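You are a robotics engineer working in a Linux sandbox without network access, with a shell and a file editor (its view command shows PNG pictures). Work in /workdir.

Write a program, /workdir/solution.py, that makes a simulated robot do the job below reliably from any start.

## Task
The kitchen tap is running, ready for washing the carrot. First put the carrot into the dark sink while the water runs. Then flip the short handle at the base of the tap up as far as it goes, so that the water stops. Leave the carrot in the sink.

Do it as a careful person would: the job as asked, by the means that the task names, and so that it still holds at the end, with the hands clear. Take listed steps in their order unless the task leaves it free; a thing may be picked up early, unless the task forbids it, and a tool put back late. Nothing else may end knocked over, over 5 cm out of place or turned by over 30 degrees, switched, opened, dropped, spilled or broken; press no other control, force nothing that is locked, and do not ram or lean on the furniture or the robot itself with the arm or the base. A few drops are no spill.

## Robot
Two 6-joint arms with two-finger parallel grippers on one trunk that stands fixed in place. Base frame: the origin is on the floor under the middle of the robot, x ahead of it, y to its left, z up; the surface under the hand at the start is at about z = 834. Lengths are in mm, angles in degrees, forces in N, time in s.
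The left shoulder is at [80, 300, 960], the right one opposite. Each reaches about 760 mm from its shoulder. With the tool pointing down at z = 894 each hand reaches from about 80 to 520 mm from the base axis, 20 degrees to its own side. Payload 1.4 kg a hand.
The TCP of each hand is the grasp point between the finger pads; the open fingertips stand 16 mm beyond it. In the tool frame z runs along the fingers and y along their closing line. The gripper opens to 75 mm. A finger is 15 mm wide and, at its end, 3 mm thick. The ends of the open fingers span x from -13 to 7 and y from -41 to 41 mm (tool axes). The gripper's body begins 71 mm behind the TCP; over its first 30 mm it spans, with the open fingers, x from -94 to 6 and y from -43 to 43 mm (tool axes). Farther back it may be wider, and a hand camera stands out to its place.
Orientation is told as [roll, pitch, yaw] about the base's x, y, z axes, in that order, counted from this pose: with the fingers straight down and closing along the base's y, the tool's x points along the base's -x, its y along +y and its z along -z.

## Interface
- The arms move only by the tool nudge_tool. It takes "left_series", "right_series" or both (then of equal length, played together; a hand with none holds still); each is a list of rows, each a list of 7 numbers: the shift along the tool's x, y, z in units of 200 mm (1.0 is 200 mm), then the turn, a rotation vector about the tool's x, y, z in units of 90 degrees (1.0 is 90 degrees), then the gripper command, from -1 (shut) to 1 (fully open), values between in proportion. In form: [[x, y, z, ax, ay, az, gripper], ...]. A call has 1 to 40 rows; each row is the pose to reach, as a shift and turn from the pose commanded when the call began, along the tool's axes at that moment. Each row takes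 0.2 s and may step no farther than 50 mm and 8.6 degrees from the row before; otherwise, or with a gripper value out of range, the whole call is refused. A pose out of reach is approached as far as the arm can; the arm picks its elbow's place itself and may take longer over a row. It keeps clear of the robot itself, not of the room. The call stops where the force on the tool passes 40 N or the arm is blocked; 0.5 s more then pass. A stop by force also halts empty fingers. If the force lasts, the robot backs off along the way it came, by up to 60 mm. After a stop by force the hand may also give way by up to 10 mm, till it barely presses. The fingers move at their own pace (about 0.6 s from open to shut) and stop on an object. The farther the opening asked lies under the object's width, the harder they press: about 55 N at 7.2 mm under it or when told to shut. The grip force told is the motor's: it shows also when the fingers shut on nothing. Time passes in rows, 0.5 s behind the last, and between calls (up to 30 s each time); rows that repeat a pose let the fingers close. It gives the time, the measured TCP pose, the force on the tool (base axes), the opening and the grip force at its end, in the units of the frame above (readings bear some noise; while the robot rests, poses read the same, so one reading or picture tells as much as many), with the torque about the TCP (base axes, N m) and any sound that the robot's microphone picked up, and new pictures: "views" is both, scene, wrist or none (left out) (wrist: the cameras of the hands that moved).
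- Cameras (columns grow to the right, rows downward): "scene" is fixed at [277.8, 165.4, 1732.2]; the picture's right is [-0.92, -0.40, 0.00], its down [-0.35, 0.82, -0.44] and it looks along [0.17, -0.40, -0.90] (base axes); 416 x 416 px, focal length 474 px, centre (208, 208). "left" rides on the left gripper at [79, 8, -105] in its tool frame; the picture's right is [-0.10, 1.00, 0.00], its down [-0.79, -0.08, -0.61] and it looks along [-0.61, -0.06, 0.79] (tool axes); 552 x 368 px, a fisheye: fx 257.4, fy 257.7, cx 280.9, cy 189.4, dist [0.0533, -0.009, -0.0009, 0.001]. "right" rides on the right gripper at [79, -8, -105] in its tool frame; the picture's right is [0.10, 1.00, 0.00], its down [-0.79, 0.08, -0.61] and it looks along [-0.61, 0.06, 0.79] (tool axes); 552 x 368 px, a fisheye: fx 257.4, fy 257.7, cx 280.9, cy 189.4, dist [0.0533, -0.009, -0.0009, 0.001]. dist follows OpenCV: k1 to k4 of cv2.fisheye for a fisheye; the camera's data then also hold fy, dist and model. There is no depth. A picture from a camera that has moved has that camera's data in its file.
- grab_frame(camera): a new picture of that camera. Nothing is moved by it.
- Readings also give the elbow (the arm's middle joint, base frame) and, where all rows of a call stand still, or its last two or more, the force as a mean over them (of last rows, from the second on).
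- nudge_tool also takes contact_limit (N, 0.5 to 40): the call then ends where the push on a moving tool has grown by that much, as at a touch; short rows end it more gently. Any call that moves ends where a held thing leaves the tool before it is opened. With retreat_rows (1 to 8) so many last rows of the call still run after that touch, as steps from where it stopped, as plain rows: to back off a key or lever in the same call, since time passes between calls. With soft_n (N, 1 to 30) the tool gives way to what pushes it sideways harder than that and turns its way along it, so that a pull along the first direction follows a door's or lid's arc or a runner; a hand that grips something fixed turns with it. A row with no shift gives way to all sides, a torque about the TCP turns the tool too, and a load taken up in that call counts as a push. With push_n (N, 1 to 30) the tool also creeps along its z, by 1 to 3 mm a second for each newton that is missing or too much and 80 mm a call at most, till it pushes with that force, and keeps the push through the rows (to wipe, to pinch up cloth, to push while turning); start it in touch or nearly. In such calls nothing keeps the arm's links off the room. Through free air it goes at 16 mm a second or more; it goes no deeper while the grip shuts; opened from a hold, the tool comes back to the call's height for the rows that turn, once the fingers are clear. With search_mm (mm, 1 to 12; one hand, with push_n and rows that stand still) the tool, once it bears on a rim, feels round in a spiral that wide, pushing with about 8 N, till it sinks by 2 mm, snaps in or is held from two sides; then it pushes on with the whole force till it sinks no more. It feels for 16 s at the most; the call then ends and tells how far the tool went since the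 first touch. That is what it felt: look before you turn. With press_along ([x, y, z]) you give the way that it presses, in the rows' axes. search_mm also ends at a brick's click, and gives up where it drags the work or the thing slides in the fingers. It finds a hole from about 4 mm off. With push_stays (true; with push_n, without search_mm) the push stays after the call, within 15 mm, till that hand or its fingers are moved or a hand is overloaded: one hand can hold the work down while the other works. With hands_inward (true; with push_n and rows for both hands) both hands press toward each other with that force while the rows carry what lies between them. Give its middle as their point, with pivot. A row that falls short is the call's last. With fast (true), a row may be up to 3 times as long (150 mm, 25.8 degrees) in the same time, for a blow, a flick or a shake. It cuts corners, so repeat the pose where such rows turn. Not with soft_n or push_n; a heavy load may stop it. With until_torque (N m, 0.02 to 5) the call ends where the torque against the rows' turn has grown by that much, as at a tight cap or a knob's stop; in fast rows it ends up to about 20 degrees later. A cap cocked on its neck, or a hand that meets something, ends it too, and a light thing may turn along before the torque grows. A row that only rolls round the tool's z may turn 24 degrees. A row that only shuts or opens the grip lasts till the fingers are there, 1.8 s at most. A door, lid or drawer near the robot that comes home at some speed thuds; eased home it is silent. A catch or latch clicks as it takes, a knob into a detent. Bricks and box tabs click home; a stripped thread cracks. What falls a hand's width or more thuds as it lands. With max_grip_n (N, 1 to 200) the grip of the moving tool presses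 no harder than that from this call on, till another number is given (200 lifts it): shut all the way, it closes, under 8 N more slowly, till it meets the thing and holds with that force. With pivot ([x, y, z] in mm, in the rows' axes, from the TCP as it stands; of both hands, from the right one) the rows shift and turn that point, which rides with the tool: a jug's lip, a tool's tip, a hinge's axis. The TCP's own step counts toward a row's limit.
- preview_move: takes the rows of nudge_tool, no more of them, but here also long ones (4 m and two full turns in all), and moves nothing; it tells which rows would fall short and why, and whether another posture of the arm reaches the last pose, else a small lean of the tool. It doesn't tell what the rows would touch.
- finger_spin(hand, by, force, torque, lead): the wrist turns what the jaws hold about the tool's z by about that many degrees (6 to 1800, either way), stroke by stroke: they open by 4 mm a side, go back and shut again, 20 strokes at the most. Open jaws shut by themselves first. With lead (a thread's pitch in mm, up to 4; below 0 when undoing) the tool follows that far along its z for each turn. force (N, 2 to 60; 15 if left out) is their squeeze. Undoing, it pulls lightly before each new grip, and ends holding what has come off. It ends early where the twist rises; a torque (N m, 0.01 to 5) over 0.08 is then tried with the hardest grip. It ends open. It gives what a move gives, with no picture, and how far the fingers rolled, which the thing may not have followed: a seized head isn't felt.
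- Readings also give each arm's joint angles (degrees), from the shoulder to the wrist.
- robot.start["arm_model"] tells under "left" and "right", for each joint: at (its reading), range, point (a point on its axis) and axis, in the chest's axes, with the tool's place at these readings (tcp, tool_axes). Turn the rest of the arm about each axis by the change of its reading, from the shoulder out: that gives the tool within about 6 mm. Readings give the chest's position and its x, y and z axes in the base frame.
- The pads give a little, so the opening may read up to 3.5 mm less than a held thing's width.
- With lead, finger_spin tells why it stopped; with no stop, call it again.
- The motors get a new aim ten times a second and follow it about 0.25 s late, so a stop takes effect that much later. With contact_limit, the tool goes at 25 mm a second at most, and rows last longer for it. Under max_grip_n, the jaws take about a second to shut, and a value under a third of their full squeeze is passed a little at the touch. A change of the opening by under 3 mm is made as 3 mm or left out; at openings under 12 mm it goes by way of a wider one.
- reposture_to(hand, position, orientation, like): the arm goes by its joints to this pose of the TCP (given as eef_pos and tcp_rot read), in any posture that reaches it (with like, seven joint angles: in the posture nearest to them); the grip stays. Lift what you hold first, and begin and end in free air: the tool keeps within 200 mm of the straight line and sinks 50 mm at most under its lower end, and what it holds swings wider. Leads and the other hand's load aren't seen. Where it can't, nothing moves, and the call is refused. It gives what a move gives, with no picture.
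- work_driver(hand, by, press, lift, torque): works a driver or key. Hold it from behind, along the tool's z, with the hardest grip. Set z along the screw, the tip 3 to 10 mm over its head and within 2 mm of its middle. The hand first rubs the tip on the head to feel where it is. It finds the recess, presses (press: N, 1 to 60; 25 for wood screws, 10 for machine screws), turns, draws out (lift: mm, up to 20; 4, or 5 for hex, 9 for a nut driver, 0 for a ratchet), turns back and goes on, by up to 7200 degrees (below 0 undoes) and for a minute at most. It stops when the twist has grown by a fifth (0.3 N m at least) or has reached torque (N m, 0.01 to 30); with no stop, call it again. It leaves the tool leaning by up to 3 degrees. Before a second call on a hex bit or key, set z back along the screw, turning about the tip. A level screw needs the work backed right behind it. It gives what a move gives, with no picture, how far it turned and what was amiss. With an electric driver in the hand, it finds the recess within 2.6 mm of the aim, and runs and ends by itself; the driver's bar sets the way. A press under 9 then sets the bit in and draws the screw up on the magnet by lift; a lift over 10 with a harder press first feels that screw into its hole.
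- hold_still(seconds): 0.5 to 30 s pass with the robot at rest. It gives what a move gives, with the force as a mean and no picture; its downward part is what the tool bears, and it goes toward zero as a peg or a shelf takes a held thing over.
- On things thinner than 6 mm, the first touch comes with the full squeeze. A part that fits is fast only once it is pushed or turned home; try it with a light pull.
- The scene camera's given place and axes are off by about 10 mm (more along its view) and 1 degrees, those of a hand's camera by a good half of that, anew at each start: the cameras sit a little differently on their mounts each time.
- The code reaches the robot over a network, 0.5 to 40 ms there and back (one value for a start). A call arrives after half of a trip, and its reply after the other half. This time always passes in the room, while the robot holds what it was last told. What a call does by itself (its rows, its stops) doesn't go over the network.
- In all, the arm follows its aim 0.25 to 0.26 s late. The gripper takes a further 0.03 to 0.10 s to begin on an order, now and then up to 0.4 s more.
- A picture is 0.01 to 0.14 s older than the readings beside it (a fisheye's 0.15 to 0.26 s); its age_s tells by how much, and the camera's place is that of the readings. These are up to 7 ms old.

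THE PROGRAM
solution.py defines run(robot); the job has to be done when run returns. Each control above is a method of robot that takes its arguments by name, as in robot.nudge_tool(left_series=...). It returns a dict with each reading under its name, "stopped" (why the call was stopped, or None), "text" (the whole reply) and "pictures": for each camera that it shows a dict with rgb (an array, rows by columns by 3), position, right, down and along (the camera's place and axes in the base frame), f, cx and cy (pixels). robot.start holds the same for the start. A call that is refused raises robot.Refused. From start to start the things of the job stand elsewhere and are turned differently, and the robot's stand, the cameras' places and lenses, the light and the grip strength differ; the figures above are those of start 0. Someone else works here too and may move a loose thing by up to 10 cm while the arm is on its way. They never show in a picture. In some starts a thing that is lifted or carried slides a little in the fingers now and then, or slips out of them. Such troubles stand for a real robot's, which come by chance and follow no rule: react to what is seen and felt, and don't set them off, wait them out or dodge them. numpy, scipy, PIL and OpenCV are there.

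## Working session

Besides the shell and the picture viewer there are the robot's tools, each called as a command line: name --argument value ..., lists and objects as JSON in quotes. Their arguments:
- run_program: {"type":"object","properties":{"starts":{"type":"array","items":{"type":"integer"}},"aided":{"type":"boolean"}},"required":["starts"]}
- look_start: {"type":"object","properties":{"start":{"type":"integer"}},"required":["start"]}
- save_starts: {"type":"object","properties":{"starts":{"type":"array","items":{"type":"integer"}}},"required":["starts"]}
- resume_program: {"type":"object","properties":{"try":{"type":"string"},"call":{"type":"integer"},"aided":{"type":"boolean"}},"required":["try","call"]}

Start 0 reads:
time: 0.0
left_eef_pos: [307.5, 299.0, 885.1]
left_tcp_rot: [-0.2, -0.5, -0.4]
left_force: [-0.1, 0.1, -0.1]
left_wrist_torque: [0.0, -0.01, -0.01]
left_gripper_width: 75.0
left_grip_force: 0.0
left_joint angles: [0.1, 7.9, 0.0, 118.2, 53.5, 89.8, -0.2]
left_elbow: [116.1, 299.9, 1221.9]
right_eef_pos: [398.2, -297.7, 885.1]
right_tcp_rot: [0.5, -0.3, 0.5]
right_force: [0.8, 0.0, -0.1]
right_wrist_torque: [0.01, -0.01, -0.01]
right_gripper_width: 75.0
right_grip_force: 0.2
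right_joint angles: [0.2, 26.7, 0.0, 93.3, 59.7, 89.5, -0.3]
right_elbow: [197.9, -300.0, 1196.0]
chest position: [0.1, 0.0, 960.0]
chest axes: [[1.0, 0.0, 0.0], [0.0, 1.0, 0.0], [0.0, 0.0, 1.0]]
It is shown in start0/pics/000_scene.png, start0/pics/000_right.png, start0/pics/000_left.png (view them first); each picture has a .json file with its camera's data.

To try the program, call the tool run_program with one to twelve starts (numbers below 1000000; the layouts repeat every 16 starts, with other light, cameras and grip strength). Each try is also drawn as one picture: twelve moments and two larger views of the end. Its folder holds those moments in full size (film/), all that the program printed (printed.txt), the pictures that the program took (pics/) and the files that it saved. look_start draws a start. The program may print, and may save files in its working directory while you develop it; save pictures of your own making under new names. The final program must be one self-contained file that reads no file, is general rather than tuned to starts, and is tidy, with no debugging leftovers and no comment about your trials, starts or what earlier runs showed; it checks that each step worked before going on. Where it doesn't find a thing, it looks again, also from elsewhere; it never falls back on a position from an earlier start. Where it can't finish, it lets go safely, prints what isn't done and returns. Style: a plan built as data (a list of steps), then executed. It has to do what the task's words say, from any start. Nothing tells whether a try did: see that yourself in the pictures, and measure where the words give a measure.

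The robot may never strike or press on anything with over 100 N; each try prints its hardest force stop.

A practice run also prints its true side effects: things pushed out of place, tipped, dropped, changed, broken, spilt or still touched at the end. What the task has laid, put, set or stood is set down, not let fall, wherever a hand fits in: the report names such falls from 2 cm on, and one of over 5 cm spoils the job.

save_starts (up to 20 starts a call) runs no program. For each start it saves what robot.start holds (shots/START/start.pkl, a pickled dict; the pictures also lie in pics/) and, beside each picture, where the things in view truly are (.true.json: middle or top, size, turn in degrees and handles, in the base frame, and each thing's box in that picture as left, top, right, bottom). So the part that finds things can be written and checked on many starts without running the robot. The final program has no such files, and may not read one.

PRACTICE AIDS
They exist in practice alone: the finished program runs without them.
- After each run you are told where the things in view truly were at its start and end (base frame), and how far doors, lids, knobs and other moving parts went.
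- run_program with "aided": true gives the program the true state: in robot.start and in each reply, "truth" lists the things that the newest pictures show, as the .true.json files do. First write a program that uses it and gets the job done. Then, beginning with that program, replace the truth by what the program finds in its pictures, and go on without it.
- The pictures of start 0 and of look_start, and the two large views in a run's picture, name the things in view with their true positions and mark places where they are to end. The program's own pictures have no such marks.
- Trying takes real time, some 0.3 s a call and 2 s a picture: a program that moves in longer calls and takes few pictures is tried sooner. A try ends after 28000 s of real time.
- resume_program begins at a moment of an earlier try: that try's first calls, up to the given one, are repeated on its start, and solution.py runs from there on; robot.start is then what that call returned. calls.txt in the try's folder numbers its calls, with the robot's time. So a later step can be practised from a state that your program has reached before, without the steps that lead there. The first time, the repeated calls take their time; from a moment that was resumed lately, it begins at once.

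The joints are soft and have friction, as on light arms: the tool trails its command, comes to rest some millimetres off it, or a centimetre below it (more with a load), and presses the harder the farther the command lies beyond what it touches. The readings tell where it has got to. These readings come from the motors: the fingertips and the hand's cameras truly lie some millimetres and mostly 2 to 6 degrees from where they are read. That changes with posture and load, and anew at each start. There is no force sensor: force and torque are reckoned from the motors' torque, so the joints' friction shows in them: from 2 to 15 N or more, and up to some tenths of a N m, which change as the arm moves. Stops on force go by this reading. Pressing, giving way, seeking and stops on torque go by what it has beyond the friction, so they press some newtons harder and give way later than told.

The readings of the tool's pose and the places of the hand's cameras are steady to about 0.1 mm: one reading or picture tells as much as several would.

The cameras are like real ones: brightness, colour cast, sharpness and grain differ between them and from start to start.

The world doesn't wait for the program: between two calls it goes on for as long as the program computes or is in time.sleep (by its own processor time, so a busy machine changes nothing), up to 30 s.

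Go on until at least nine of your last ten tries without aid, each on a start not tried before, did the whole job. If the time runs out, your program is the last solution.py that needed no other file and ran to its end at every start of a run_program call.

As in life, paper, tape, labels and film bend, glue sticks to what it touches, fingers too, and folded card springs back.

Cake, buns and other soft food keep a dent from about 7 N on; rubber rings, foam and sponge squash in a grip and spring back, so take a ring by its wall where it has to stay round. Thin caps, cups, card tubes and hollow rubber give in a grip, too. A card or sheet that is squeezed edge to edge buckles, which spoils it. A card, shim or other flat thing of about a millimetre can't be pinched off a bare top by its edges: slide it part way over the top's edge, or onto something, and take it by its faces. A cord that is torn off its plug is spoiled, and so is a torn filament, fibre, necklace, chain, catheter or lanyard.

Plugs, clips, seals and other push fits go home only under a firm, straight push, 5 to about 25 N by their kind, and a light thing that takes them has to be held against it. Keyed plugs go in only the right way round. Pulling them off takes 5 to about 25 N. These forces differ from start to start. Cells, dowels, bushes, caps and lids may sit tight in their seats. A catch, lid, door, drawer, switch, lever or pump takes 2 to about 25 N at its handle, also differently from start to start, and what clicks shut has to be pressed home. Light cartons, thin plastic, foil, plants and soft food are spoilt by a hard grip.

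```bash
cd /workdir; ls -laR . | head -50; cat start0/pics/*.json; nproc; python3 -V
```

```text
.:
total 16
drwxr-xr-x  4 agent agent 4096 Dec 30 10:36 .
drwxr-xr-x 22 root  root  4096 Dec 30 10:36 ..
drwxr-xr-x  2 agent agent 4096 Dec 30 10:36 pics
drwxr-xr-x  3 agent agent 4096 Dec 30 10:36 start0

./pics:
total 8
drwxr-xr-x 2 agent agent 4096 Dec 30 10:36 .
drwxr-xr-x 4 agent agent 4096 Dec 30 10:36 ..

./start0:
total 12
drwxr-xr-x 3 agent agent 4096 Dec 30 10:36 .
drwxr-xr-x 4 agent agent 4096 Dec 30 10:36 ..
drwxr-xr-x 2 agent agent 4096 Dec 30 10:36 pics

./start0/pics:
total 776
drwxr-xr-x 2 agent agent   4096 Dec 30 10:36 .
drwxr-xr-x 3 agent agent   4096 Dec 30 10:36 ..
-rw-r--r-- 1 agent agent    271 Jan  1  1970 000_left.json
-rw-r--r-- 1 agent agent 256224 Jan  1  1970 000_left.png
-rw-r--r-- 1 agent agent    271 Jan  1  1970 000_right.json
-rw-r--r-- 1 agent agent 244823 Jan  1  1970 000_right.png
-rw-r--r-- 1 agent agent    195 Jan  1  1970 000_scene.json
-rw-r--r-- 1 agent agent 267971 Jan  1  1970 000_scene.png
{"position": [227.2, 308.2, 989.8], "right": [0.1046, 0.9945, -0.0027], "down": [0.7808, -0.0805, 0.6195], "along": [0.6159, -0.0669, -0.785], "f": 257.4, "cx": 280.9, "cy": 189.4, "fy": 257.7, "dist": [0.0533, -0.009, -0.0009, 0.001], "model": "fisheye", "age_s": 0.238}{"position": [318.3, -306.6, 989.3], "right": [-0.1048, 0.9945, 0.0076], "down": [0.7826, 0.0778, 0.6176], "along": [0.6136, 0.0706, -0.7864], "f": 257.4, "cx": 280.9, "cy": 189.4, "fy": 257.7, "dist": [0.0533, -0.009, -0.0009, 0.001], "model": "fisheye", "age_s": 0.235}{"position": [277.8, 165.4, 1732.2], "right": [-0.9186, -0.3953, 0.0], "down": [-0.355, 0.8249, -0.4399], "along": [0.1739, -0.4041, -0.898], "f": 474.4, "cx": 208.0, "cy": 208.0, "age_s": 0.025}2
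Python 3.13.15
```

View /workdir/start0/pics/000_scene.png

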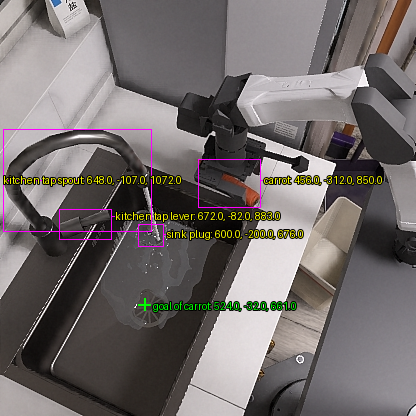

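View /workdir/start0/pics/000_right.png

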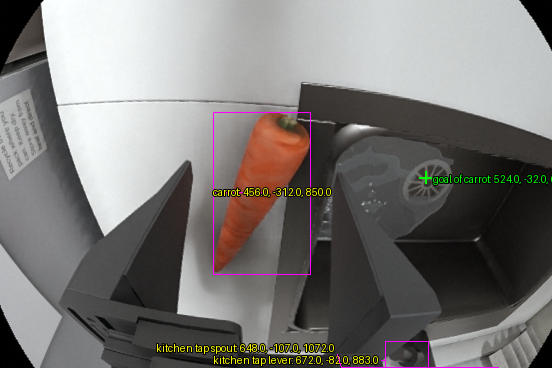

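View /workdir/start0/pics/000_left.png

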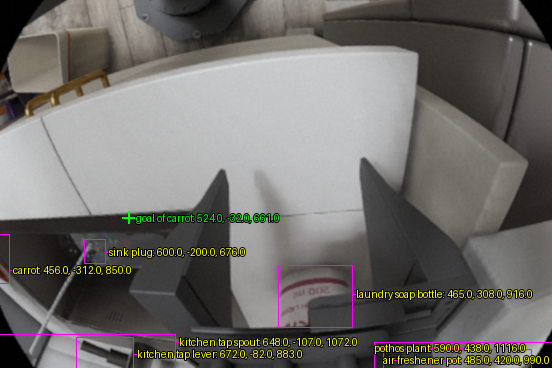

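save_starts --starts '[0,1,2,3,4,5,6,7,8,9,10,11,12,13,14,15]'

```text
shots/0: start.pkl, pics/000_scene.true.json, pics/000_right.true.json, pics/000_left.true.json
shots/1: start.pkl, pics/000_scene.true.json, pics/000_right.true.json, pics/000_left.true.json
shots/2: start.pkl, pics/000_scene.true.json, pics/000_right.true.json, pics/000_left.true.json
shots/3: start.pkl, pics/000_scene.true.json, pics/000_right.true.json, pics/000_left.true.json
shots/4: start.pkl, pics/000_scene.true.json, pics/000_right.true.json, pics/000_left.true.json
shots/5: start.pkl, pics/000_scene.true.json, pics/000_right.true.json, pics/000_left.true.json
shots/6: start.pkl, pics/000_scene.true.json, pics/000_right.true.json, pics/000_left.true.json
shots/7: start.pkl, pics/000_scene.true.json, pics/000_right.true.json, pics/000_left.true.json
shots/8: start.pkl, pics/000_scene.true.json, pics/000_right.true.json, pics/000_left.true.json
shots/9: start.pkl, pics/000_scene.true.json, pics/000_right.true.json, pics/000_left.true.json
shots/10: start.pkl, pics/000_scene.true.json, pics/000_right.true.json, pics/000_left.true.json
shots/11: start.pkl, pics/000_scene.true.json, pics/000_right.true.json, pics/000_left.true.json
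shots/12: start.pkl, pics/000_scene.true.json, pics/000_right.true.json, pics/000_left.true.json
shots/13: start.pkl, pics/000_scene.true.json, pics/000_right.true.json, pics/000_left.true.json
shots/14: start.pkl, pics/000_scene.true.json, pics/000_right.true.json, pics/000_left.true.json
shots/15: start.pkl, pics/000_scene.true.json, pics/000_right.true.json, pics/000_left.true.json
```

```bash
cd /workdir; ls -R shots | head -40; cat shots/0/pics/*.true.json; pip list 2>/dev/null
```

```text
shots:
0
1
10
11
12
13
14
15
2
3
4
5
6
7
8
9

shots/0:
pics
start.pkl

shots/0/pics:
000_left.json
000_left.png
000_left.true.json
000_right.json
000_right.png
000_right.true.json
000_scene.json
000_scene.png
000_scene.true.json

shots/1:
pics
start.pkl

shots/1/pics:
000_left.json
000_left.png
{"time_s": 0.0, "things": [{"name": "carrot", "centre": [456.0, -312.0, 850.0], "size": [167.0, 33.0, 32.0], "yaw": 162.0, "tilt": 4, "foot_top_z": [833.0, 867.0], "box": [-25, 234, 9, 283]}, {"name": "sink", "top": [524.0, -32.0, 661.0], "size": [434.0, 277.0], "yaw": -90.0}, {"name": "kitchen tap lever", "centre": [672.0, -82.0, 883.0], "handles": [[641.0, -112.0, 886.0]], "moves": "turns", "axis": [0.72, -0.69, 0.0], "pivot": [697.0, -58.0, 881.0], "now": 35.0, "shut_open": [0.0, 35.0], "box": [76, 337, 133, 371]}, {"name": "laundry soap bottle", "centre": [465.0, 308.0, 916.0], "size": [72.0, 52.0, 165.0], "yaw": -80.0, "tilt": 0, "foot_top_z": [834.0, 999.0], "box": [278, 265, 352, 327]}, {"name": "air freshener pot", "centre": [485.0, 420.0, 990.0], "size": [64.0, 64.0, 60.0], "yaw": -90.0, "tilt": 0, "foot_top_z": [960.0, 1020.0], "box": [383, 349, 531, 474]}, {"name": "sink plug", "centre": [600.0, -200.0, 676.0], "size": [72.0, 72.0, 30.0], "yaw": -90.0, "tilt": 0, "foot_top_z":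 [661.0, 691.0], "box": [84, 239, 105, 263]}, {"name": "pothos plant", "centre": [590.0, 438.0, 1116.0], "size": [221.0, 220.0, 311.0], "yaw": -90.0, "tilt": 0, "foot_top_z": [960.0, 1271.0], "box": [374, 342, 564, 489]}, {"name": "kitchen tap spout", "centre": [648.0, -107.0, 1072.0], "handles": [[653.0, -103.0, 1153.0]], "moves": "turns", "axis": [0.0, 0.0, 1.0], "pivot": [715.0, -38.0, 936.0], "now": 0.0, "shut_open": [0.0, -45.0], "box": [-5, 334, 175, 486]}]}{"time_s": 0.0, "things": [{"name": "carrot", "centre": [456.0, -312.0, 850.0], "size": [167.0, 33.0, 32.0], "yaw": 162.0, "tilt": 4, "foot_top_z": [833.0, 867.0], "box": [213, 112, 310, 274]}, {"name": "sink", "top": [524.0, -32.0, 661.0], "size": [434.0, 277.0], "yaw": -90.0}, {"name": "kitchen tap lever", "centre": [672.0, -82.0, 883.0], "handles": [[641.0, -112.0, 886.0]], "moves": "turns", "axis": [0.72, -0.69, 0.0], "pivot": [697.0, -58.0, 881.0], "now": 35.0, "shut_open": [0.0, 35.0], "box": [385, 341, 428, 374]}, {"name": "laundry soap bottle", "centre": [465.0, 308.0, 916.0], "size": [72.0, 52.0, 165.0], "yaw": -80.0, "tilt": 0, "foot_top_z": [834.0, 999.0]}, {"name": "air freshener pot", "centre": [485.0, 420.0, 990.0], "size": [64.0, 64.0, 60.0], "yaw": -90.0, "tilt": 0, "foot_top_z": [960.0, 1020.0]}, {"name": "sink plug", "centre": [600.0, -200.0, 676.0], "size": [72.0, 72.0, 30.0], "yaw": -90.0, "tilt": 0, "foot_top_z": [661.0, 691.0]}, {"name": "pothos plant", "centre": [590.0, 438.0, 1116.0], "size": [221.0, 220.0, 311.0], "yaw": -90.0, "tilt": 0, "foot_top_z": [960.0, 1271.0]}, {"name": "kitchen tap spout", "centre": [648.0, -107.0, 1072.0], "handles": [[653.0, -103.0, 1153.0]], "moves": "turns", "axis": [0.0, 0.0, 1.0], "pivot": [715.0, -38.0, 936.0], "now": 0.0, "shut_open": [0.0, -45.0], "box":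 [341, 367, 498, 494]}]}{"time_s": 0.0, "things": [{"name": "carrot", "centre": [456.0, -312.0, 850.0], "size": [167.0, 33.0, 32.0], "yaw": 162.0, "tilt": 4, "foot_top_z": [833.0, 867.0], "box": [198, 159, 260, 207]}, {"name": "sink", "top": [524.0, -32.0, 661.0], "size": [434.0, 277.0], "yaw": -90.0}, {"name": "kitchen tap lever", "centre": [672.0, -82.0, 883.0], "handles": [[641.0, -112.0, 886.0]], "moves": "turns", "axis": [0.72, -0.69, 0.0], "pivot": [697.0, -58.0, 881.0], "now": 35.0, "shut_open": [0.0, 35.0], "box": [59, 209, 111, 239]}, {"name": "laundry soap bottle", "centre": [465.0, 308.0, 916.0], "size": [72.0, 52.0, 165.0], "yaw": -80.0, "tilt": 0, "foot_top_z": [834.0, 999.0]}, {"name": "air freshener pot", "centre": [485.0, 420.0, 990.0], "size": [64.0, 64.0, 60.0], "yaw": -90.0, "tilt": 0, "foot_top_z": [960.0, 1020.0]}, {"name": "sink plug", "centre": [600.0, -200.0, 676.0], "size": [72.0, 72.0, 30.0], "yaw": -90.0, "tilt": 0, "foot_top_z": [661.0, 691.0], "box": [138, 224, 163, 246]}, {"name": "pothos plant", "centre": [590.0, 438.0, 1116.0], "size": [221.0, 220.0, 311.0], "yaw": -90.0, "tilt": 0, "foot_top_z": [960.0, 1271.0]}, {"name": "kitchen tap spout", "centre": [648.0, -107.0, 1072.0], "handles": [[653.0, -103.0, 1153.0]], "moves": "turns", "axis": [0.0, 0.0, 1.0], "pivot": [715.0, -38.0, 936.0], "now": 0.0, "shut_open": [0.0, -45.0], "box": [3, 129, 151, 231]}]}
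```

```bash
cd /workdir; cat > tab.py <<'E'
import json,pickle,sys
import numpy as np
for s in map(int,sys.argv[1:]):
    t=json.load(open(f'shots/{s}/pics/000_scene.true.json'))['things']
    st=pickle.load(open(f'shots/{s}/start.pkl','rb'))
    print('==',s,'L',st['left_eef_pos'],'R',st['right_eef_pos'],'cam',np.round(st['pictures']['scene']['position']),np.round(st['pictures']['scene']['along'],2),st['pictures']['scene']['f'])
    for o in t:
        print('   ',o['name'],{k:v for k,v in o.items() if k not in('name','box','moves','shut_open')})
E
python3 tab.py 0 1 2 3 | cut -c1-220; python3 -c "
import pickle
st=pickle.load(open('shots/0/start.pkl','rb'))
for k,v in st.items():
    if k!='pictures': print(k,v)
print({k:{a:(b if a!='rgb' else b.shape) for a,b in v.items()} for k,v in st['pictures'].items()})
"; python3 -c "import cv2,scipy,numpy;print(cv2.__version__,scipy.__version__,numpy.__version__)"; python3 -c "import torch"; python3 -c "import sklearn"; python3 -c "import matplotlib"; which gcc g++; free -g
```

```text
== 0 L [307.5, 299.0, 885.1] R [398.2, -297.7, 885.1] cam [ 278.  165. 1732.] [ 0.17 -0.4  -0.9 ] 474.4
    carrot {'centre': [456.0, -312.0, 850.0], 'size': [167.0, 33.0, 32.0], 'yaw': 162.0, 'tilt': 4, 'foot_top_z': [833.0, 867.0]}
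    sink {'top': [524.0, -32.0, 661.0], 'size': [434.0, 277.0], 'yaw': -90.0}
    kitchen tap lever {'centre': [672.0, -82.0, 883.0], 'handles': [[641.0, -112.0, 886.0]], 'axis': [0.72, -0.69, 0.0], 'pivot': [697.0, -58.0, 881.0], 'now': 35.0}
    laundry soap bottle {'centre': [465.0, 308.0, 916.0], 'size': [72.0, 52.0, 165.0], 'yaw': -80.0, 'tilt': 0, 'foot_top_z': [834.0, 999.0]}
    air freshener pot {'centre': [485.0, 420.0, 990.0], 'size': [64.0, 64.0, 60.0], 'yaw': -90.0, 'tilt': 0, 'foot_top_z': [960.0, 1020.0]}
    sink plug {'centre': [600.0, -200.0, 676.0], 'size': [72.0, 72.0, 30.0], 'yaw': -90.0, 'tilt': 0, 'foot_top_z': [661.0, 691.0]}
    pothos plant {'centre': [590.0, 438.0, 1116.0], 'size': [221.0, 220.0, 311.0], 'yaw': -90.0, 'tilt': 0, 'foot_top_z': [960.0, 1271.0]}
    kitchen tap spout {'centre': [648.0, -107.0, 1072.0], 'handles': [[653.0, -103.0, 1153.0]], 'axis': [0.0, 0.0, 1.0], 'pivot': [715.0, -38.0, 936.0], 'now': 0.0}
== 1 L [396.2, 303.1, 886.0] R [385.0, -222.9, 885.5] cam [ 315.   52. 1775.] [ 0.12 -0.13 -0.98] 362.0
    carrot {'centre': [414.0, -204.0, 850.0], 'size': [167.0, 33.0, 32.0], 'yaw': -122.0, 'tilt': 0, 'foot_top_z': [834.0, 866.0]}
    sink {'top': [574.0, 118.0, 661.0], 'size': [434.0, 277.0], 'yaw': -90.0}
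    kitchen tap lever {'centre': [722.0, 68.0, 883.0], 'handles': [[691.0, 38.0, 886.0]], 'axis': [0.72, -0.69, 0.0], 'pivot': [747.0, 92.0, 881.0], 'now': 35.0}
    laundry soap bottle {'centre': [515.0, 458.0, 916.0], 'size': [72.0, 52.0, 165.0], 'yaw': -80.0, 'tilt': 0, 'foot_top_z': [834.0, 999.0]}
    air freshener pot {'centre': [535.0, 570.0, 990.0], 'size': [64.0, 64.0, 60.0], 'yaw': -90.0, 'tilt': 0, 'foot_top_z': [960.0, 1020.0]}
    sink plug {'centre': [650.0, -50.0, 676.0], 'size': [72.0, 72.0, 30.0], 'yaw': -90.0, 'tilt': 0, 'foot_top_z': [661.0, 691.0]}
    middle fridge door {'centre': [359.0, -604.0, 834.0], 'handles': [[332.0, -434.0, 994.0]], 'axis': [0.0, 0.0, 1.0], 'pivot': [345.0, -872.0, 0.0], 'now': 0.0}
    pothos plant {'centre': [640.0, 588.0, 1116.0], 'size': [221.0, 220.0, 311.0], 'yaw': -90.0, 'tilt': 0, 'foot_top_z': [960.0, 1271.0]}
    kitchen tap spout {'centre': [698.0, 43.0, 1072.0], 'handles': [[703.0, 47.0, 1153.0]], 'axis': [0.0, 0.0, 1.0], 'pivot': [765.0, 112.0, 936.0], 'now': 0.0}
    left sink cabinet door {'centre': [329.0, 331.0, 448.0], 'handles': [[290.0, 160.0, 680.0]], 'axis': [0.0, 0.0, -1.0], 'pivot': [322.0, 527.0, 0.0], 'now': 0.0}
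== 2 L [398.8, 297.4, 884.5] R [386.8, -222.7, 884.2] cam [ 562.  330. 1718.] [-0.09 -0.48 -0.87] 519.7
    carrot {'centre': [402.0, -237.0, 850.0], 'size': [167.0, 33.0, 32.0], 'yaw': -36.0, 'tilt': 0, 'foot_top_z': [834.0, 866.0]}
    sink {'top': [574.0, 118.0, 661.0], 'size': [434.0, 277.0], 'yaw': -90.0}
    kitchen tap lever {'centre': [722.0, 68.0, 883.0], 'handles': [[691.0, 38.0, 886.0]], 'axis': [0.72, -0.69, 0.0], 'pivot': [747.0, 92.0, 881.0], 'now': 35.0}
    laundry soap bottle {'centre': [515.0, 458.0, 916.0], 'size': [72.0, 52.0, 165.0], 'yaw': -80.0, 'tilt': 0, 'foot_top_z': [834.0, 999.0]}
    sink plug {'centre': [650.0, -50.0, 676.0], 'size': [72.0, 72.0, 30.0], 'yaw': -90.0, 'tilt': 0, 'foot_top_z': [661.0, 691.0]}
    middle fridge door {'centre': [359.0, -604.0, 834.0], 'handles': [[332.0, -434.0, 994.0]], 'axis': [0.0, 0.0, 1.0], 'pivot': [345.0, -872.0, 0.0], 'now': 0.0}
    pothos plant {'centre': [640.0, 588.0, 1116.0], 'size': [221.0, 220.0, 311.0], 'yaw': -90.0, 'tilt': 0, 'foot_top_z': [960.0, 1271.0]}
    kitchen tap spout {'centre': [698.0, 43.0, 1072.0], 'handles': [[703.0, 47.0, 1153.0]], 'axis': [0.0, 0.0, 1.0], 'pivot': [765.0, 112.0, 936.0], 'now': 0.0}
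    left sink cabinet door {'centre': [329.0, 331.0, 448.0], 'handles': [[290.0, 160.0, 680.0]], 'axis': [0.0, 0.0, -1.0], 'pivot': [322.0, 527.0, 0.0], 'now': 0.0}
== 3 L [398.7, 303.2, 886.1] R [388.6, -222.0, 885.3] cam [ 322.   32. 1786.] [ 0.26 -0.03 -0.96] 533.7
    carrot {'centre': [380.0, -249.0, 850.0], 'size': [167.0, 33.0, 32.0], 'yaw': -42.0, 'tilt': 0, 'foot_top_z': [834.0, 866.0]}
    sink {'top': [574.0, 118.0, 661.0], 'size': [434.0, 277.0], 'yaw': -90.0}
    kitchen tap lever {'centre': [722.0, 68.0, 883.0], 'handles': [[691.0, 38.0, 886.0]], 'axis': [0.72, -0.69, 0.0], 'pivot': [747.0, 92.0, 881.0], 'now': 35.0}
    laundry soap bottle {'centre': [515.0, 458.0, 916.0], 'size': [72.0, 52.0, 165.0], 'yaw': -80.0, 'tilt': 0, 'foot_top_z': [834.0, 999.0]}
    air freshener pot {'centre': [535.0, 570.0, 990.0], 'size': [64.0, 64.0, 60.0], 'yaw': -90.0, 'tilt': 0, 'foot_top_z': [960.0, 1020.0]}
    sink plug {'centre': [650.0, -50.0, 676.0], 'size': [72.0, 72.0, 30.0], 'yaw': -90.0, 'tilt': 0, 'foot_top_z': [661.0, 691.0]}
    middle fridge door {'centre': [359.0, -604.0, 834.0], 'handles': [[332.0, -434.0, 994.0]], 'axis': [0.0, 0.0, 1.0], 'pivot': [345.0, -872.0, 0.0], 'now': 0.0}
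    pothos plant {'centre': [640.0, 588.0, 1116.0], 'size': [221.0, 220.0, 311.0], 'yaw': -90.0, 'tilt': 0, 'foot_top_z': [960.0, 1271.0]}
    kitchen tap spout {'centre': [698.0, 43.0, 1072.0], 'handles': [[703.0, 47.0, 1153.0]], 'axis': [0.0, 0.0, 1.0], 'pivot': [765.0, 112.0, 936.0], 'now': 0.0}
    left sink cabinet door {'centre': [329.0, 331.0, 448.0], 'handles': [[290.0, 160.0, 680.0]], 'axis': [0.0, 0.0, -1.0], 'pivot': [322.0, 527.0, 0.0], 'now': 0.0}
stopped None
text time: 0.0
left_eef_pos: [307.5, 299.0, 885.1]
left_tcp_rot: [-0.2, -0.5, -0.4]
left_force: [-0.1, 0.1, -0.1]
left_wrist_torque: [0.0, -0.01, -0.01]
left_gripper_width: 75.0
left_grip_force: 0.0
left_joint angles: [0.1, 7.9, 0.0, 118.2, 53.5, 89.8, -0.2]
left_elbow: [116.1, 299.9, 1221.9]
right_eef_pos: [398.2, -297.7, 885.1]
right_tcp_rot: [0.5, -0.3, 0.5]
right_force: [0.8, 0.0, -0.1]
right_wrist_torque: [0.01, -0.01, -0.01]
right_gripper_width: 75.0
right_grip_force: 0.2
right_joint angles: [0.2, 26.7, 0.0, 93.3, 59.7, 89.5, -0.3]
right_elbow: [197.9, -300.0, 1196.0]
chest position: [0.1, 0.0, 960.0]
chest axes: [[1.0, 0.0, 0.0], [0.0, 1.0, 0.0], [0.0, 0.0, 1.0]]
time 0.0
left_eef_pos [307.5, 299.0, 885.1]
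left_tcp_rot [-0.2, -0.5, -0.4]
left_force [-0.1, 0.1, -0.1]
left_wrist_torque [0.0, -0.01, -0.01]
left_gripper_width 75.0
left_grip_force 0.0
left_joint angles [0.1, 7.9, 0.0, 118.2, 53.5, 89.8, -0.2]
left_elbow [116.1, 299.9, 1221.9]
right_eef_pos [398.2, -297.7, 885.1]
right_tcp_rot [0.5, -0.3, 0.5]
right_force [0.8, 0.0, -0.1]
right_wrist_torque [0.01, -0.01, -0.01]
right_gripper_width 75.0
right_grip_force 0.2
right_joint angles [0.2, 26.7, 0.0, 93.3, 59.7, 89.5, -0.3]
right_elbow [197.9, -300.0, 1196.0]
chest position [0.1, 0.0, 960.0]
chest axes [[1.0, 0.0, 0.0], [0.0, 1.0, 0.0], [0.0, 0.0, 1.0]]
arm_model {'left': {'at': [0.14, 7.85, 0.0, 118.18, 53.48, 89.81, -0.23], 'range': [[-148.0, 173.0], [-88.0, 118.0], [0.0, 0.0], [2.0, 175.0], [-88.0, 88.0], [2.0, 178.0], [-118.0, 118.0]], 'point': [[60.0, 300.0, -40.9], [80.0, 299.9, 0.0], [80.0, 299.9, 0.0], [116.1, 299.8, 261.5], [349.5, 299.3, 165.9], [389.6, 299.2, 92.3], [350.4, 299.2, 56.6]], 'axis': [[0.0, 0.0, -1.0], [0.0024, 1.0, 0.0], [0.0, 0.0, 0.0], [0.0024, 1.0, 0.0], [0.0024, 1.0, 0.0], [1.0, -0.0024, 0.0085], [-0.0085, 0.0034, 1.0]], 'slides': [False, False, False, False, False, False, False], 'tcp': [307.5, 299.0, -74.7], 'tool_axes': [[-0.9999, 0.0065, -0.0085], [0.0065, 1.0, -0.0033], [0.0085, -0.0034, -1.0]]}, 'right': {'at': [0.19, 26.67, 0.0, 93.32, 59.66, 89.52, -0.27], 'range': [[-148.0, 173.0], [-88.0, 118.0], [0.0, 0.0], [2.0, 175.0], [-88.0, 88.0], [2.0, 178.0], [-118.0, 118.0]], 'point': [[60.0, -300.0, -40.9], [80.0, -299.9, 0.0], [80.0, -299.9, 0.0], [198.5, -299.5, 235.9], [440.7, -298.7, 165.4], [480.6, -298.6, 91.7], [441.3, -298.4, 56.1]], 'axis': [[0.0, 0.0, 1.0], [-0.0034, 1.0, 0.0], [0.0, 0.0, 0.0], [-0.0034, 1.0, 0.0], [-0.0034, 1.0, 0.0], [-1.0, -0.0034, -0.0061], [0.006, 0.0083, -0.9999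]], 'slides': [False, False, False, False, False, False, False], 'tcp': [398.1, -297.7, -75.1], 'tool_axes': [[-1.0, -0.008, -0.0061], [-0.0081, 0.9999, 0.0083], [0.006, 0.0083, -0.9999]]}}
{'scene': {'position': array([ 277.8,  165.4, 1732.2]), 'right': array([-0.9186, -0.3953,  0.    ]), 'down': array([-0.355 ,  0.8249, -0.4399]), 'along': array([ 0.1739, -0.4041, -0.898 ]), 'f': 474.4, 'cx': 208.0, 'cy': 208.0, 'age_s': 0.025, 'rgb': (416, 416, 3)}, 'right': {'position': array([ 318.3, -306.6,  989.3]), 'right': array([-0.1048,  0.9945,  0.0076]), 'down': array([0.7826, 0.0778, 0.6176]), 'along': array([ 0.6136,  0.0706, -0.7864]), 'f': 257.4, 'cx': 280.9, 'cy': 189.4, 'fy': 257.7, 'dist': array([ 0.0533, -0.009 , -0.0009,  0.001 ]), 'model': 'fisheye', 'age_s': 0.235, 'rgb': (368, 552, 3)}, 'left': {'position': array([227.2, 308.2, 989.8]), 'right': array([ 0.1046,  0.9945, -0.0027]), 'down': array([ 0.7808, -0.0805,  0.6195]), 'along': array([ 0.6159, -0.0669, -0.785 ]), 'f': 257.4, 'cx': 280.9, 'cy': 189.4, 'fy': 257.7, 'dist': array([ 0.0533, -0.009 , -0.0009,  0.001 ]), 'model': 'fisheye', 'age_s': 0.238, 'rgb': (368, 552, 3)}}
4.12.0 1.16.1 2.3.5
               total        used        free      shared  buff/cache   available
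Mem:               3           0           3           0           0           3
Swap:              0           0           0Traceback (most recent call last):
  File "<string>", line 1, in <module>
    import torch
ModuleNotFoundError: No module named 'torch'
Traceback (most recent call last):
  File "<string>", line 1, in <module>
    import sklearn
ModuleNotFoundError: No module named 'sklearn'
Traceback (most recent call last):
  File "<string>", line 1, in <module>
    import matplotlib
ModuleNotFoundError: No module named 'matplotlib'
which: no gcc in (/usr/local/sbin:/usr/local/bin:/usr/sbin:/usr/bin:/sbin:/bin)
which: no g++ in (/usr/local/sbin:/usr/local/bin:/usr/sbin:/usr/bin:/sbin:/bin)
```

```bash
cd /workdir; mkdir -p tmp; cat > mont.py <<'E'
import sys,cv2,numpy as np
def mont(ims,cols,out,scale=1,labels=None):
    ims=[cv2.imread(i) if isinstance(i,str) else i for i in ims]
    ims=[cv2.resize(i,None,fx=scale,fy=scale,interpolation=cv2.INTER_CUBIC if scale>1 else cv2.INTER_AREA) for i in ims]
    h=max(i.shape[0] for i in ims);w=max(i.shape[1] for i in ims)
    rows=(len(ims)+cols-1)//cols
    M=np.zeros((rows*h,cols*w,3),np.uint8)
    for k,i in enumerate(ims):
        r,c=divmod(k,cols)
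        M[r*h:r*h+i.shape[0],c*w:c*w+i.shape[1]]=i
        if labels: cv2.putText(M,str(labels[k]),(c*w+4,r*h+18),0,0.6,(0,255,255),2)
    cv2.imwrite(out,M)
if __name__=='__main__':
    mont(sys.argv[4:],int(sys.argv[2]),sys.argv[1],float(sys.argv[3]),[a.split('/')[-1][:-4] for a in sys.argv[4:]])
E
python3 -c "
from mont import *
mont([f'shots/{s}/pics/000_scene.png' for s in range(16)],4,'tmp/scenes.png',1,list(range(16)))
"
```

```text
(no output)
```

View /workdir/tmp/scenes.png

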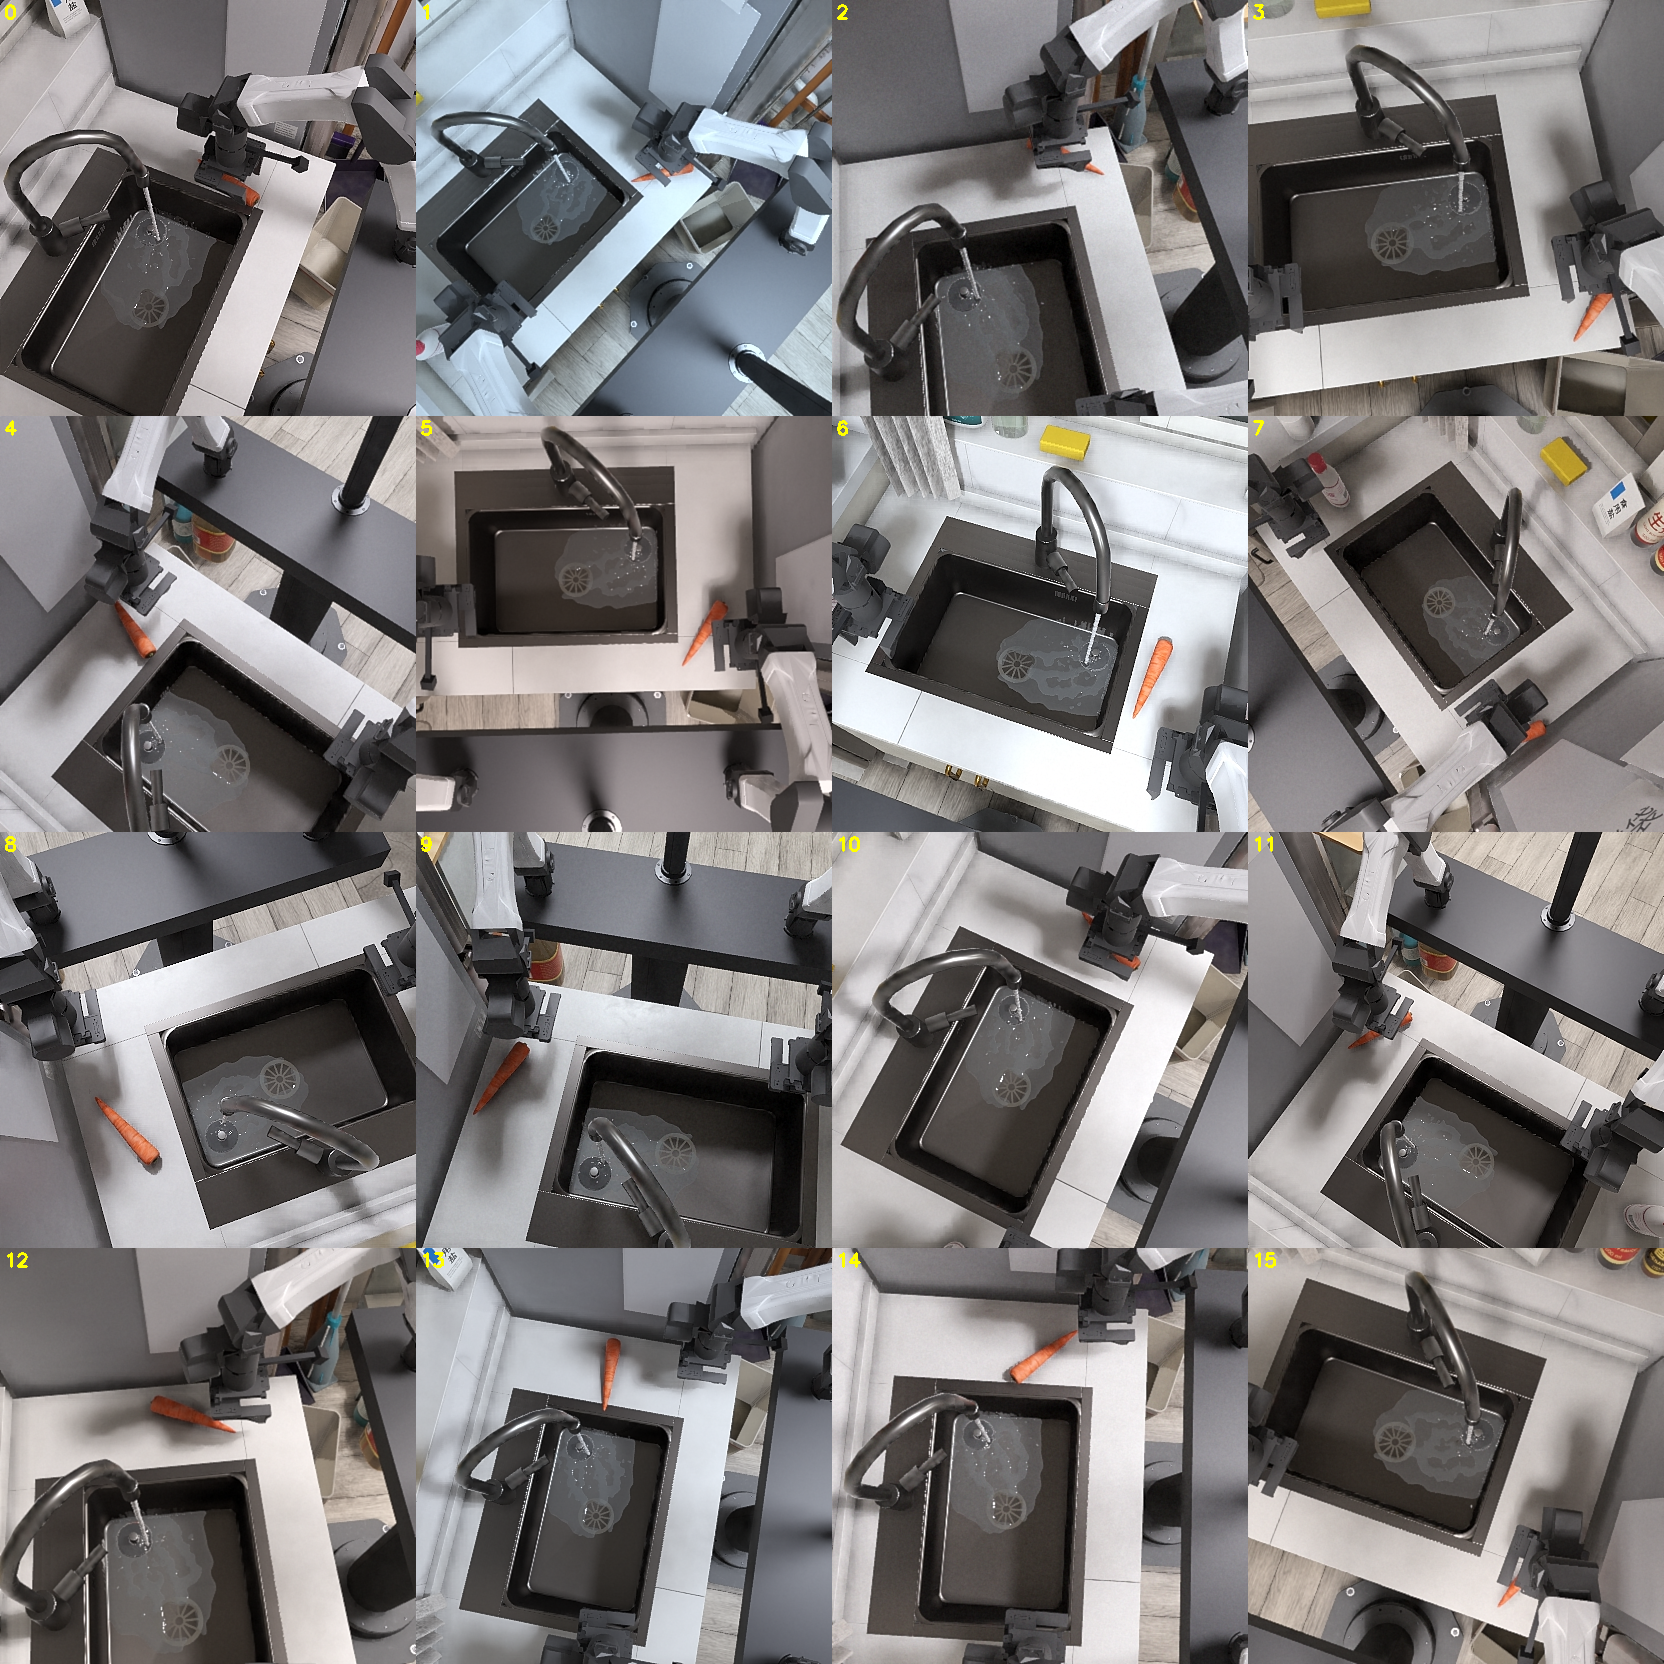

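```bash
cd /workdir; cat > tab2.py <<'E'
import json,pickle,sys
import numpy as np
names=set()
for s in map(int,sys.argv[1:]):
    t={o['name']:o for o in json.load(open(f'shots/{s}/pics/000_scene.true.json'))['things']}
    st=pickle.load(open(f'shots/{s}/start.pkl','rb'))
    c=t['carrot'];k=t['sink'];l=t['kitchen tap lever']
    print(s,'L',np.round(st['left_eef_pos']),'R',np.round(st['right_eef_pos']),np.round(st['right_tcp_rot']),'sink',k['top'],k['yaw'],'carrot',c['centre'],c['yaw'],c['size'],'rel',np.subtract(c['centre'],k['top'])[:2],'lever',np.subtract(l['pivot'],k['top']),l['axis'],l['now'],t['kitchen tap spout']['now'],st['chest position'])
    for n,o in t.items():
        if n not in names:
            names.add(n); print('      ',n,np.subtract(o.get('centre',o.get('top')),[k['top'][0],k['top'][1],0]),o.get('size'))
E
python3 tab2.py $(seq 0 15); python3 -c "
from mont import *
mont([f'shots/{s}/pics/000_right.png' for s in range(16)],4,'tmp/rights.png',0.75,list(range(16)))
"
```

```text
0 L [308. 299. 885.] R [ 398. -298.  885.] [ 0. -0.  0.] sink [524.0, -32.0, 661.0] -90.0 carrot [456.0, -312.0, 850.0] 162.0 [167.0, 33.0, 32.0] rel [ -68. -280.] lever [173. -26. 220.] [0.72, -0.69, 0.0] 35.0 0.0 [0.1, 0.0, 960.0]
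       carrot [ -68. -280.  850.] [167.0, 33.0, 32.0]
       sink [  0.   0. 661.] [434.0, 277.0]
       kitchen tap lever [148. -50. 883.] None
       laundry soap bottle [-59. 340. 916.] [72.0, 52.0, 165.0]
       air freshener pot [-39. 452. 990.] [64.0, 64.0, 60.0]
       sink plug [  76. -168.  676.] [72.0, 72.0, 30.0]
       pothos plant [  66.  470. 1116.] [221.0, 220.0, 311.0]
       kitchen tap spout [ 124.  -75. 1072.] None
1 L [396. 303. 886.] R [ 385. -223.  886.] [0. 1. 0.] sink [574.0, 118.0, 661.0] -90.0 carrot [414.0, -204.0, 850.0] -122.0 [167.0, 33.0, 32.0] rel [-160. -322.] lever [173. -26. 220.] [0.72, -0.69, 0.0] 35.0 0.0 [0.0, 0.0, 960.2]
       middle fridge door [-215. -722.  834.] None
       left sink cabinet door [-245.  213.  448.] None
2 L [399. 297. 884.] R [ 387. -223.  884.] [ 0.  0. -0.] sink [574.0, 118.0, 661.0] -90.0 carrot [402.0, -237.0, 850.0] -36.0 [167.0, 33.0, 32.0] rel [-172. -355.] lever [173. -26. 220.] [0.72, -0.69, 0.0] 35.0 0.0 [-0.0, -0.1, 959.9]
3 L [399. 303. 886.] R [ 389. -222.  885.] [ 0. -0.  0.] sink [574.0, 118.0, 661.0] -90.0 carrot [380.0, -249.0, 850.0] -42.0 [167.0, 33.0, 32.0] rel [-194. -367.] lever [173. -26. 220.] [0.72, -0.69, 0.0] 35.0 0.0 [-0.1, 0.1, 960.0]
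4 L [400. 301. 885.] R [ 388. -222.  884.] [ 0. -0. -0.] sink [574.0, 118.0, 661.0] -90.0 carrot [489.0, -208.0, 850.0] 73.0 [167.0, 33.0, 32.0] rel [ -85. -326.] lever [173. -26. 220.] [0.72, -0.69, 0.0] 35.0 0.0 [0.1, 0.2, 959.9]
5 L [395. 300. 889.] R [ 308. -298.  885.] [ 0. -1.  1.] sink [524.0, 68.0, 661.0] -90.0 carrot [373.0, -234.0, 850.0] -33.0 [167.0, 33.0, 32.0] rel [-151. -302.] lever [173. -26. 220.] [0.72, -0.69, 0.0] 35.0 0.0 [-0.1, 0.0, 959.9]
6 L [394. 301. 889.] R [ 307. -300.  885.] [-0. -0.  1.] sink [524.0, 68.0, 661.0] -90.0 carrot [516.0, -216.0, 850.0] -8.0 [167.0, 33.0, 32.0] rel [  -8. -284.] lever [173. -26. 220.] [0.72, -0.69, 0.0] 35.0 0.0 [0.0, -0.0, 960.1]
7 L [306. 299. 885.] R [ 396. -301.  885.] [-0.  0.  0.] sink [524.0, 18.0, 661.0] -90.0 carrot [443.0, -375.0, 850.0] -13.0 [167.0, 33.0, 32.0] rel [ -81. -393.] lever [173. -26. 220.] [0.72, -0.69, 0.0] 35.0 0.0 [-0.0, -0.1, 960.3]
       chiller drawer [ -31. -707.  750.] None
8 L [394. 302. 892.] R [ 303. -300.  884.] [-0.  1.  1.] sink [524.0, 68.0, 661.0] -90.0 carrot [535.0, -273.0, 850.0] 27.0 [167.0, 33.0, 32.0] rel [  11. -341.] lever [173. -26. 220.] [0.72, -0.69, 0.0] 35.0 0.0 [0.2, -0.0, 960.2]
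9 L [397. 300. 885.] R [ 387. -223.  884.] [ 0.  0. -0.] sink [574.0, 118.0, 661.0] -90.0 carrot [531.0, -257.0, 850.0] 159.0 [167.0, 33.0, 32.0] rel [ -43. -375.] lever [173. -26. 220.] [0.72, -0.69, 0.0] 35.0 0.0 [0.1, 0.0, 959.9]
10 L [307. 300. 885.] R [ 399. -297.  885.] [ 0. -0.  1.] sink [524.0, 18.0, 661.0] -90.0 carrot [461.0, -332.0, 850.0] 156.0 [167.0, 33.0, 32.0] rel [ -63. -350.] lever [173. -26. 220.] [0.72, -0.69, 0.0] 35.0 0.0 [0.0, -0.1, 960.0]
11 L [397. 302. 886.] R [ 388. -222.  886.] [ 0. -0. -0.] sink [574.0, 118.0, 661.0] -90.0 carrot [447.0, -224.0, 850.0] 151.0 [167.0, 33.0, 32.0] rel [-127. -342.] lever [173. -26. 220.] [0.72, -0.69, 0.0] 35.0 0.0 [0.0, -0.0, 960.0]
12 L [399. 297. 886.] R [ 388. -221.  884.] [-0. -0.  0.] sink [574.0, 118.0, 661.0] -90.0 carrot [509.0, -223.0, 850.0] -25.0 [167.0, 33.0, 32.0] rel [ -65. -341.] lever [173. -26. 220.] [0.72, -0.69, 0.0] 35.0 0.0 [-0.1, -0.0, 960.2]
13 L [397. 301. 885.] R [ 305. -298.  884.] [ 0.  0. -0.] sink [524.0, 68.0, 661.0] -90.0 carrot [541.0, -247.0, 851.0] -86.0 [167.0, 33.0, 32.0] rel [  17. -315.] lever [173. -26. 220.] [0.72, -0.69, 0.0] 35.0 0.0 [-0.1, 0.1, 959.9]
14 L [399. 303. 885.] R [ 307. -298.  884.] [ 0. -0.  0.] sink [524.0, 68.0, 661.0] -90.0 carrot [455.0, -241.0, 850.0] 43.0 [167.0, 33.0, 32.0] rel [ -69. -309.] lever [173. -26. 220.] [0.72, -0.69, 0.0] 35.0 0.0 [-0.2, -0.1, 960.0]
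15 L [400. 299. 885.] R [ 388. -222.  884.] [ 0. -0. -0.] sink [574.0, 118.0, 661.0] -90.0 carrot [410.0, -219.0, 850.0] -20.0 [167.0, 33.0, 32.0] rel [-164. -337.] lever [173. -26. 220.] [0.72, -0.69, 0.0] 35.0 0.0 [0.1, -0.0, 960.0]
```

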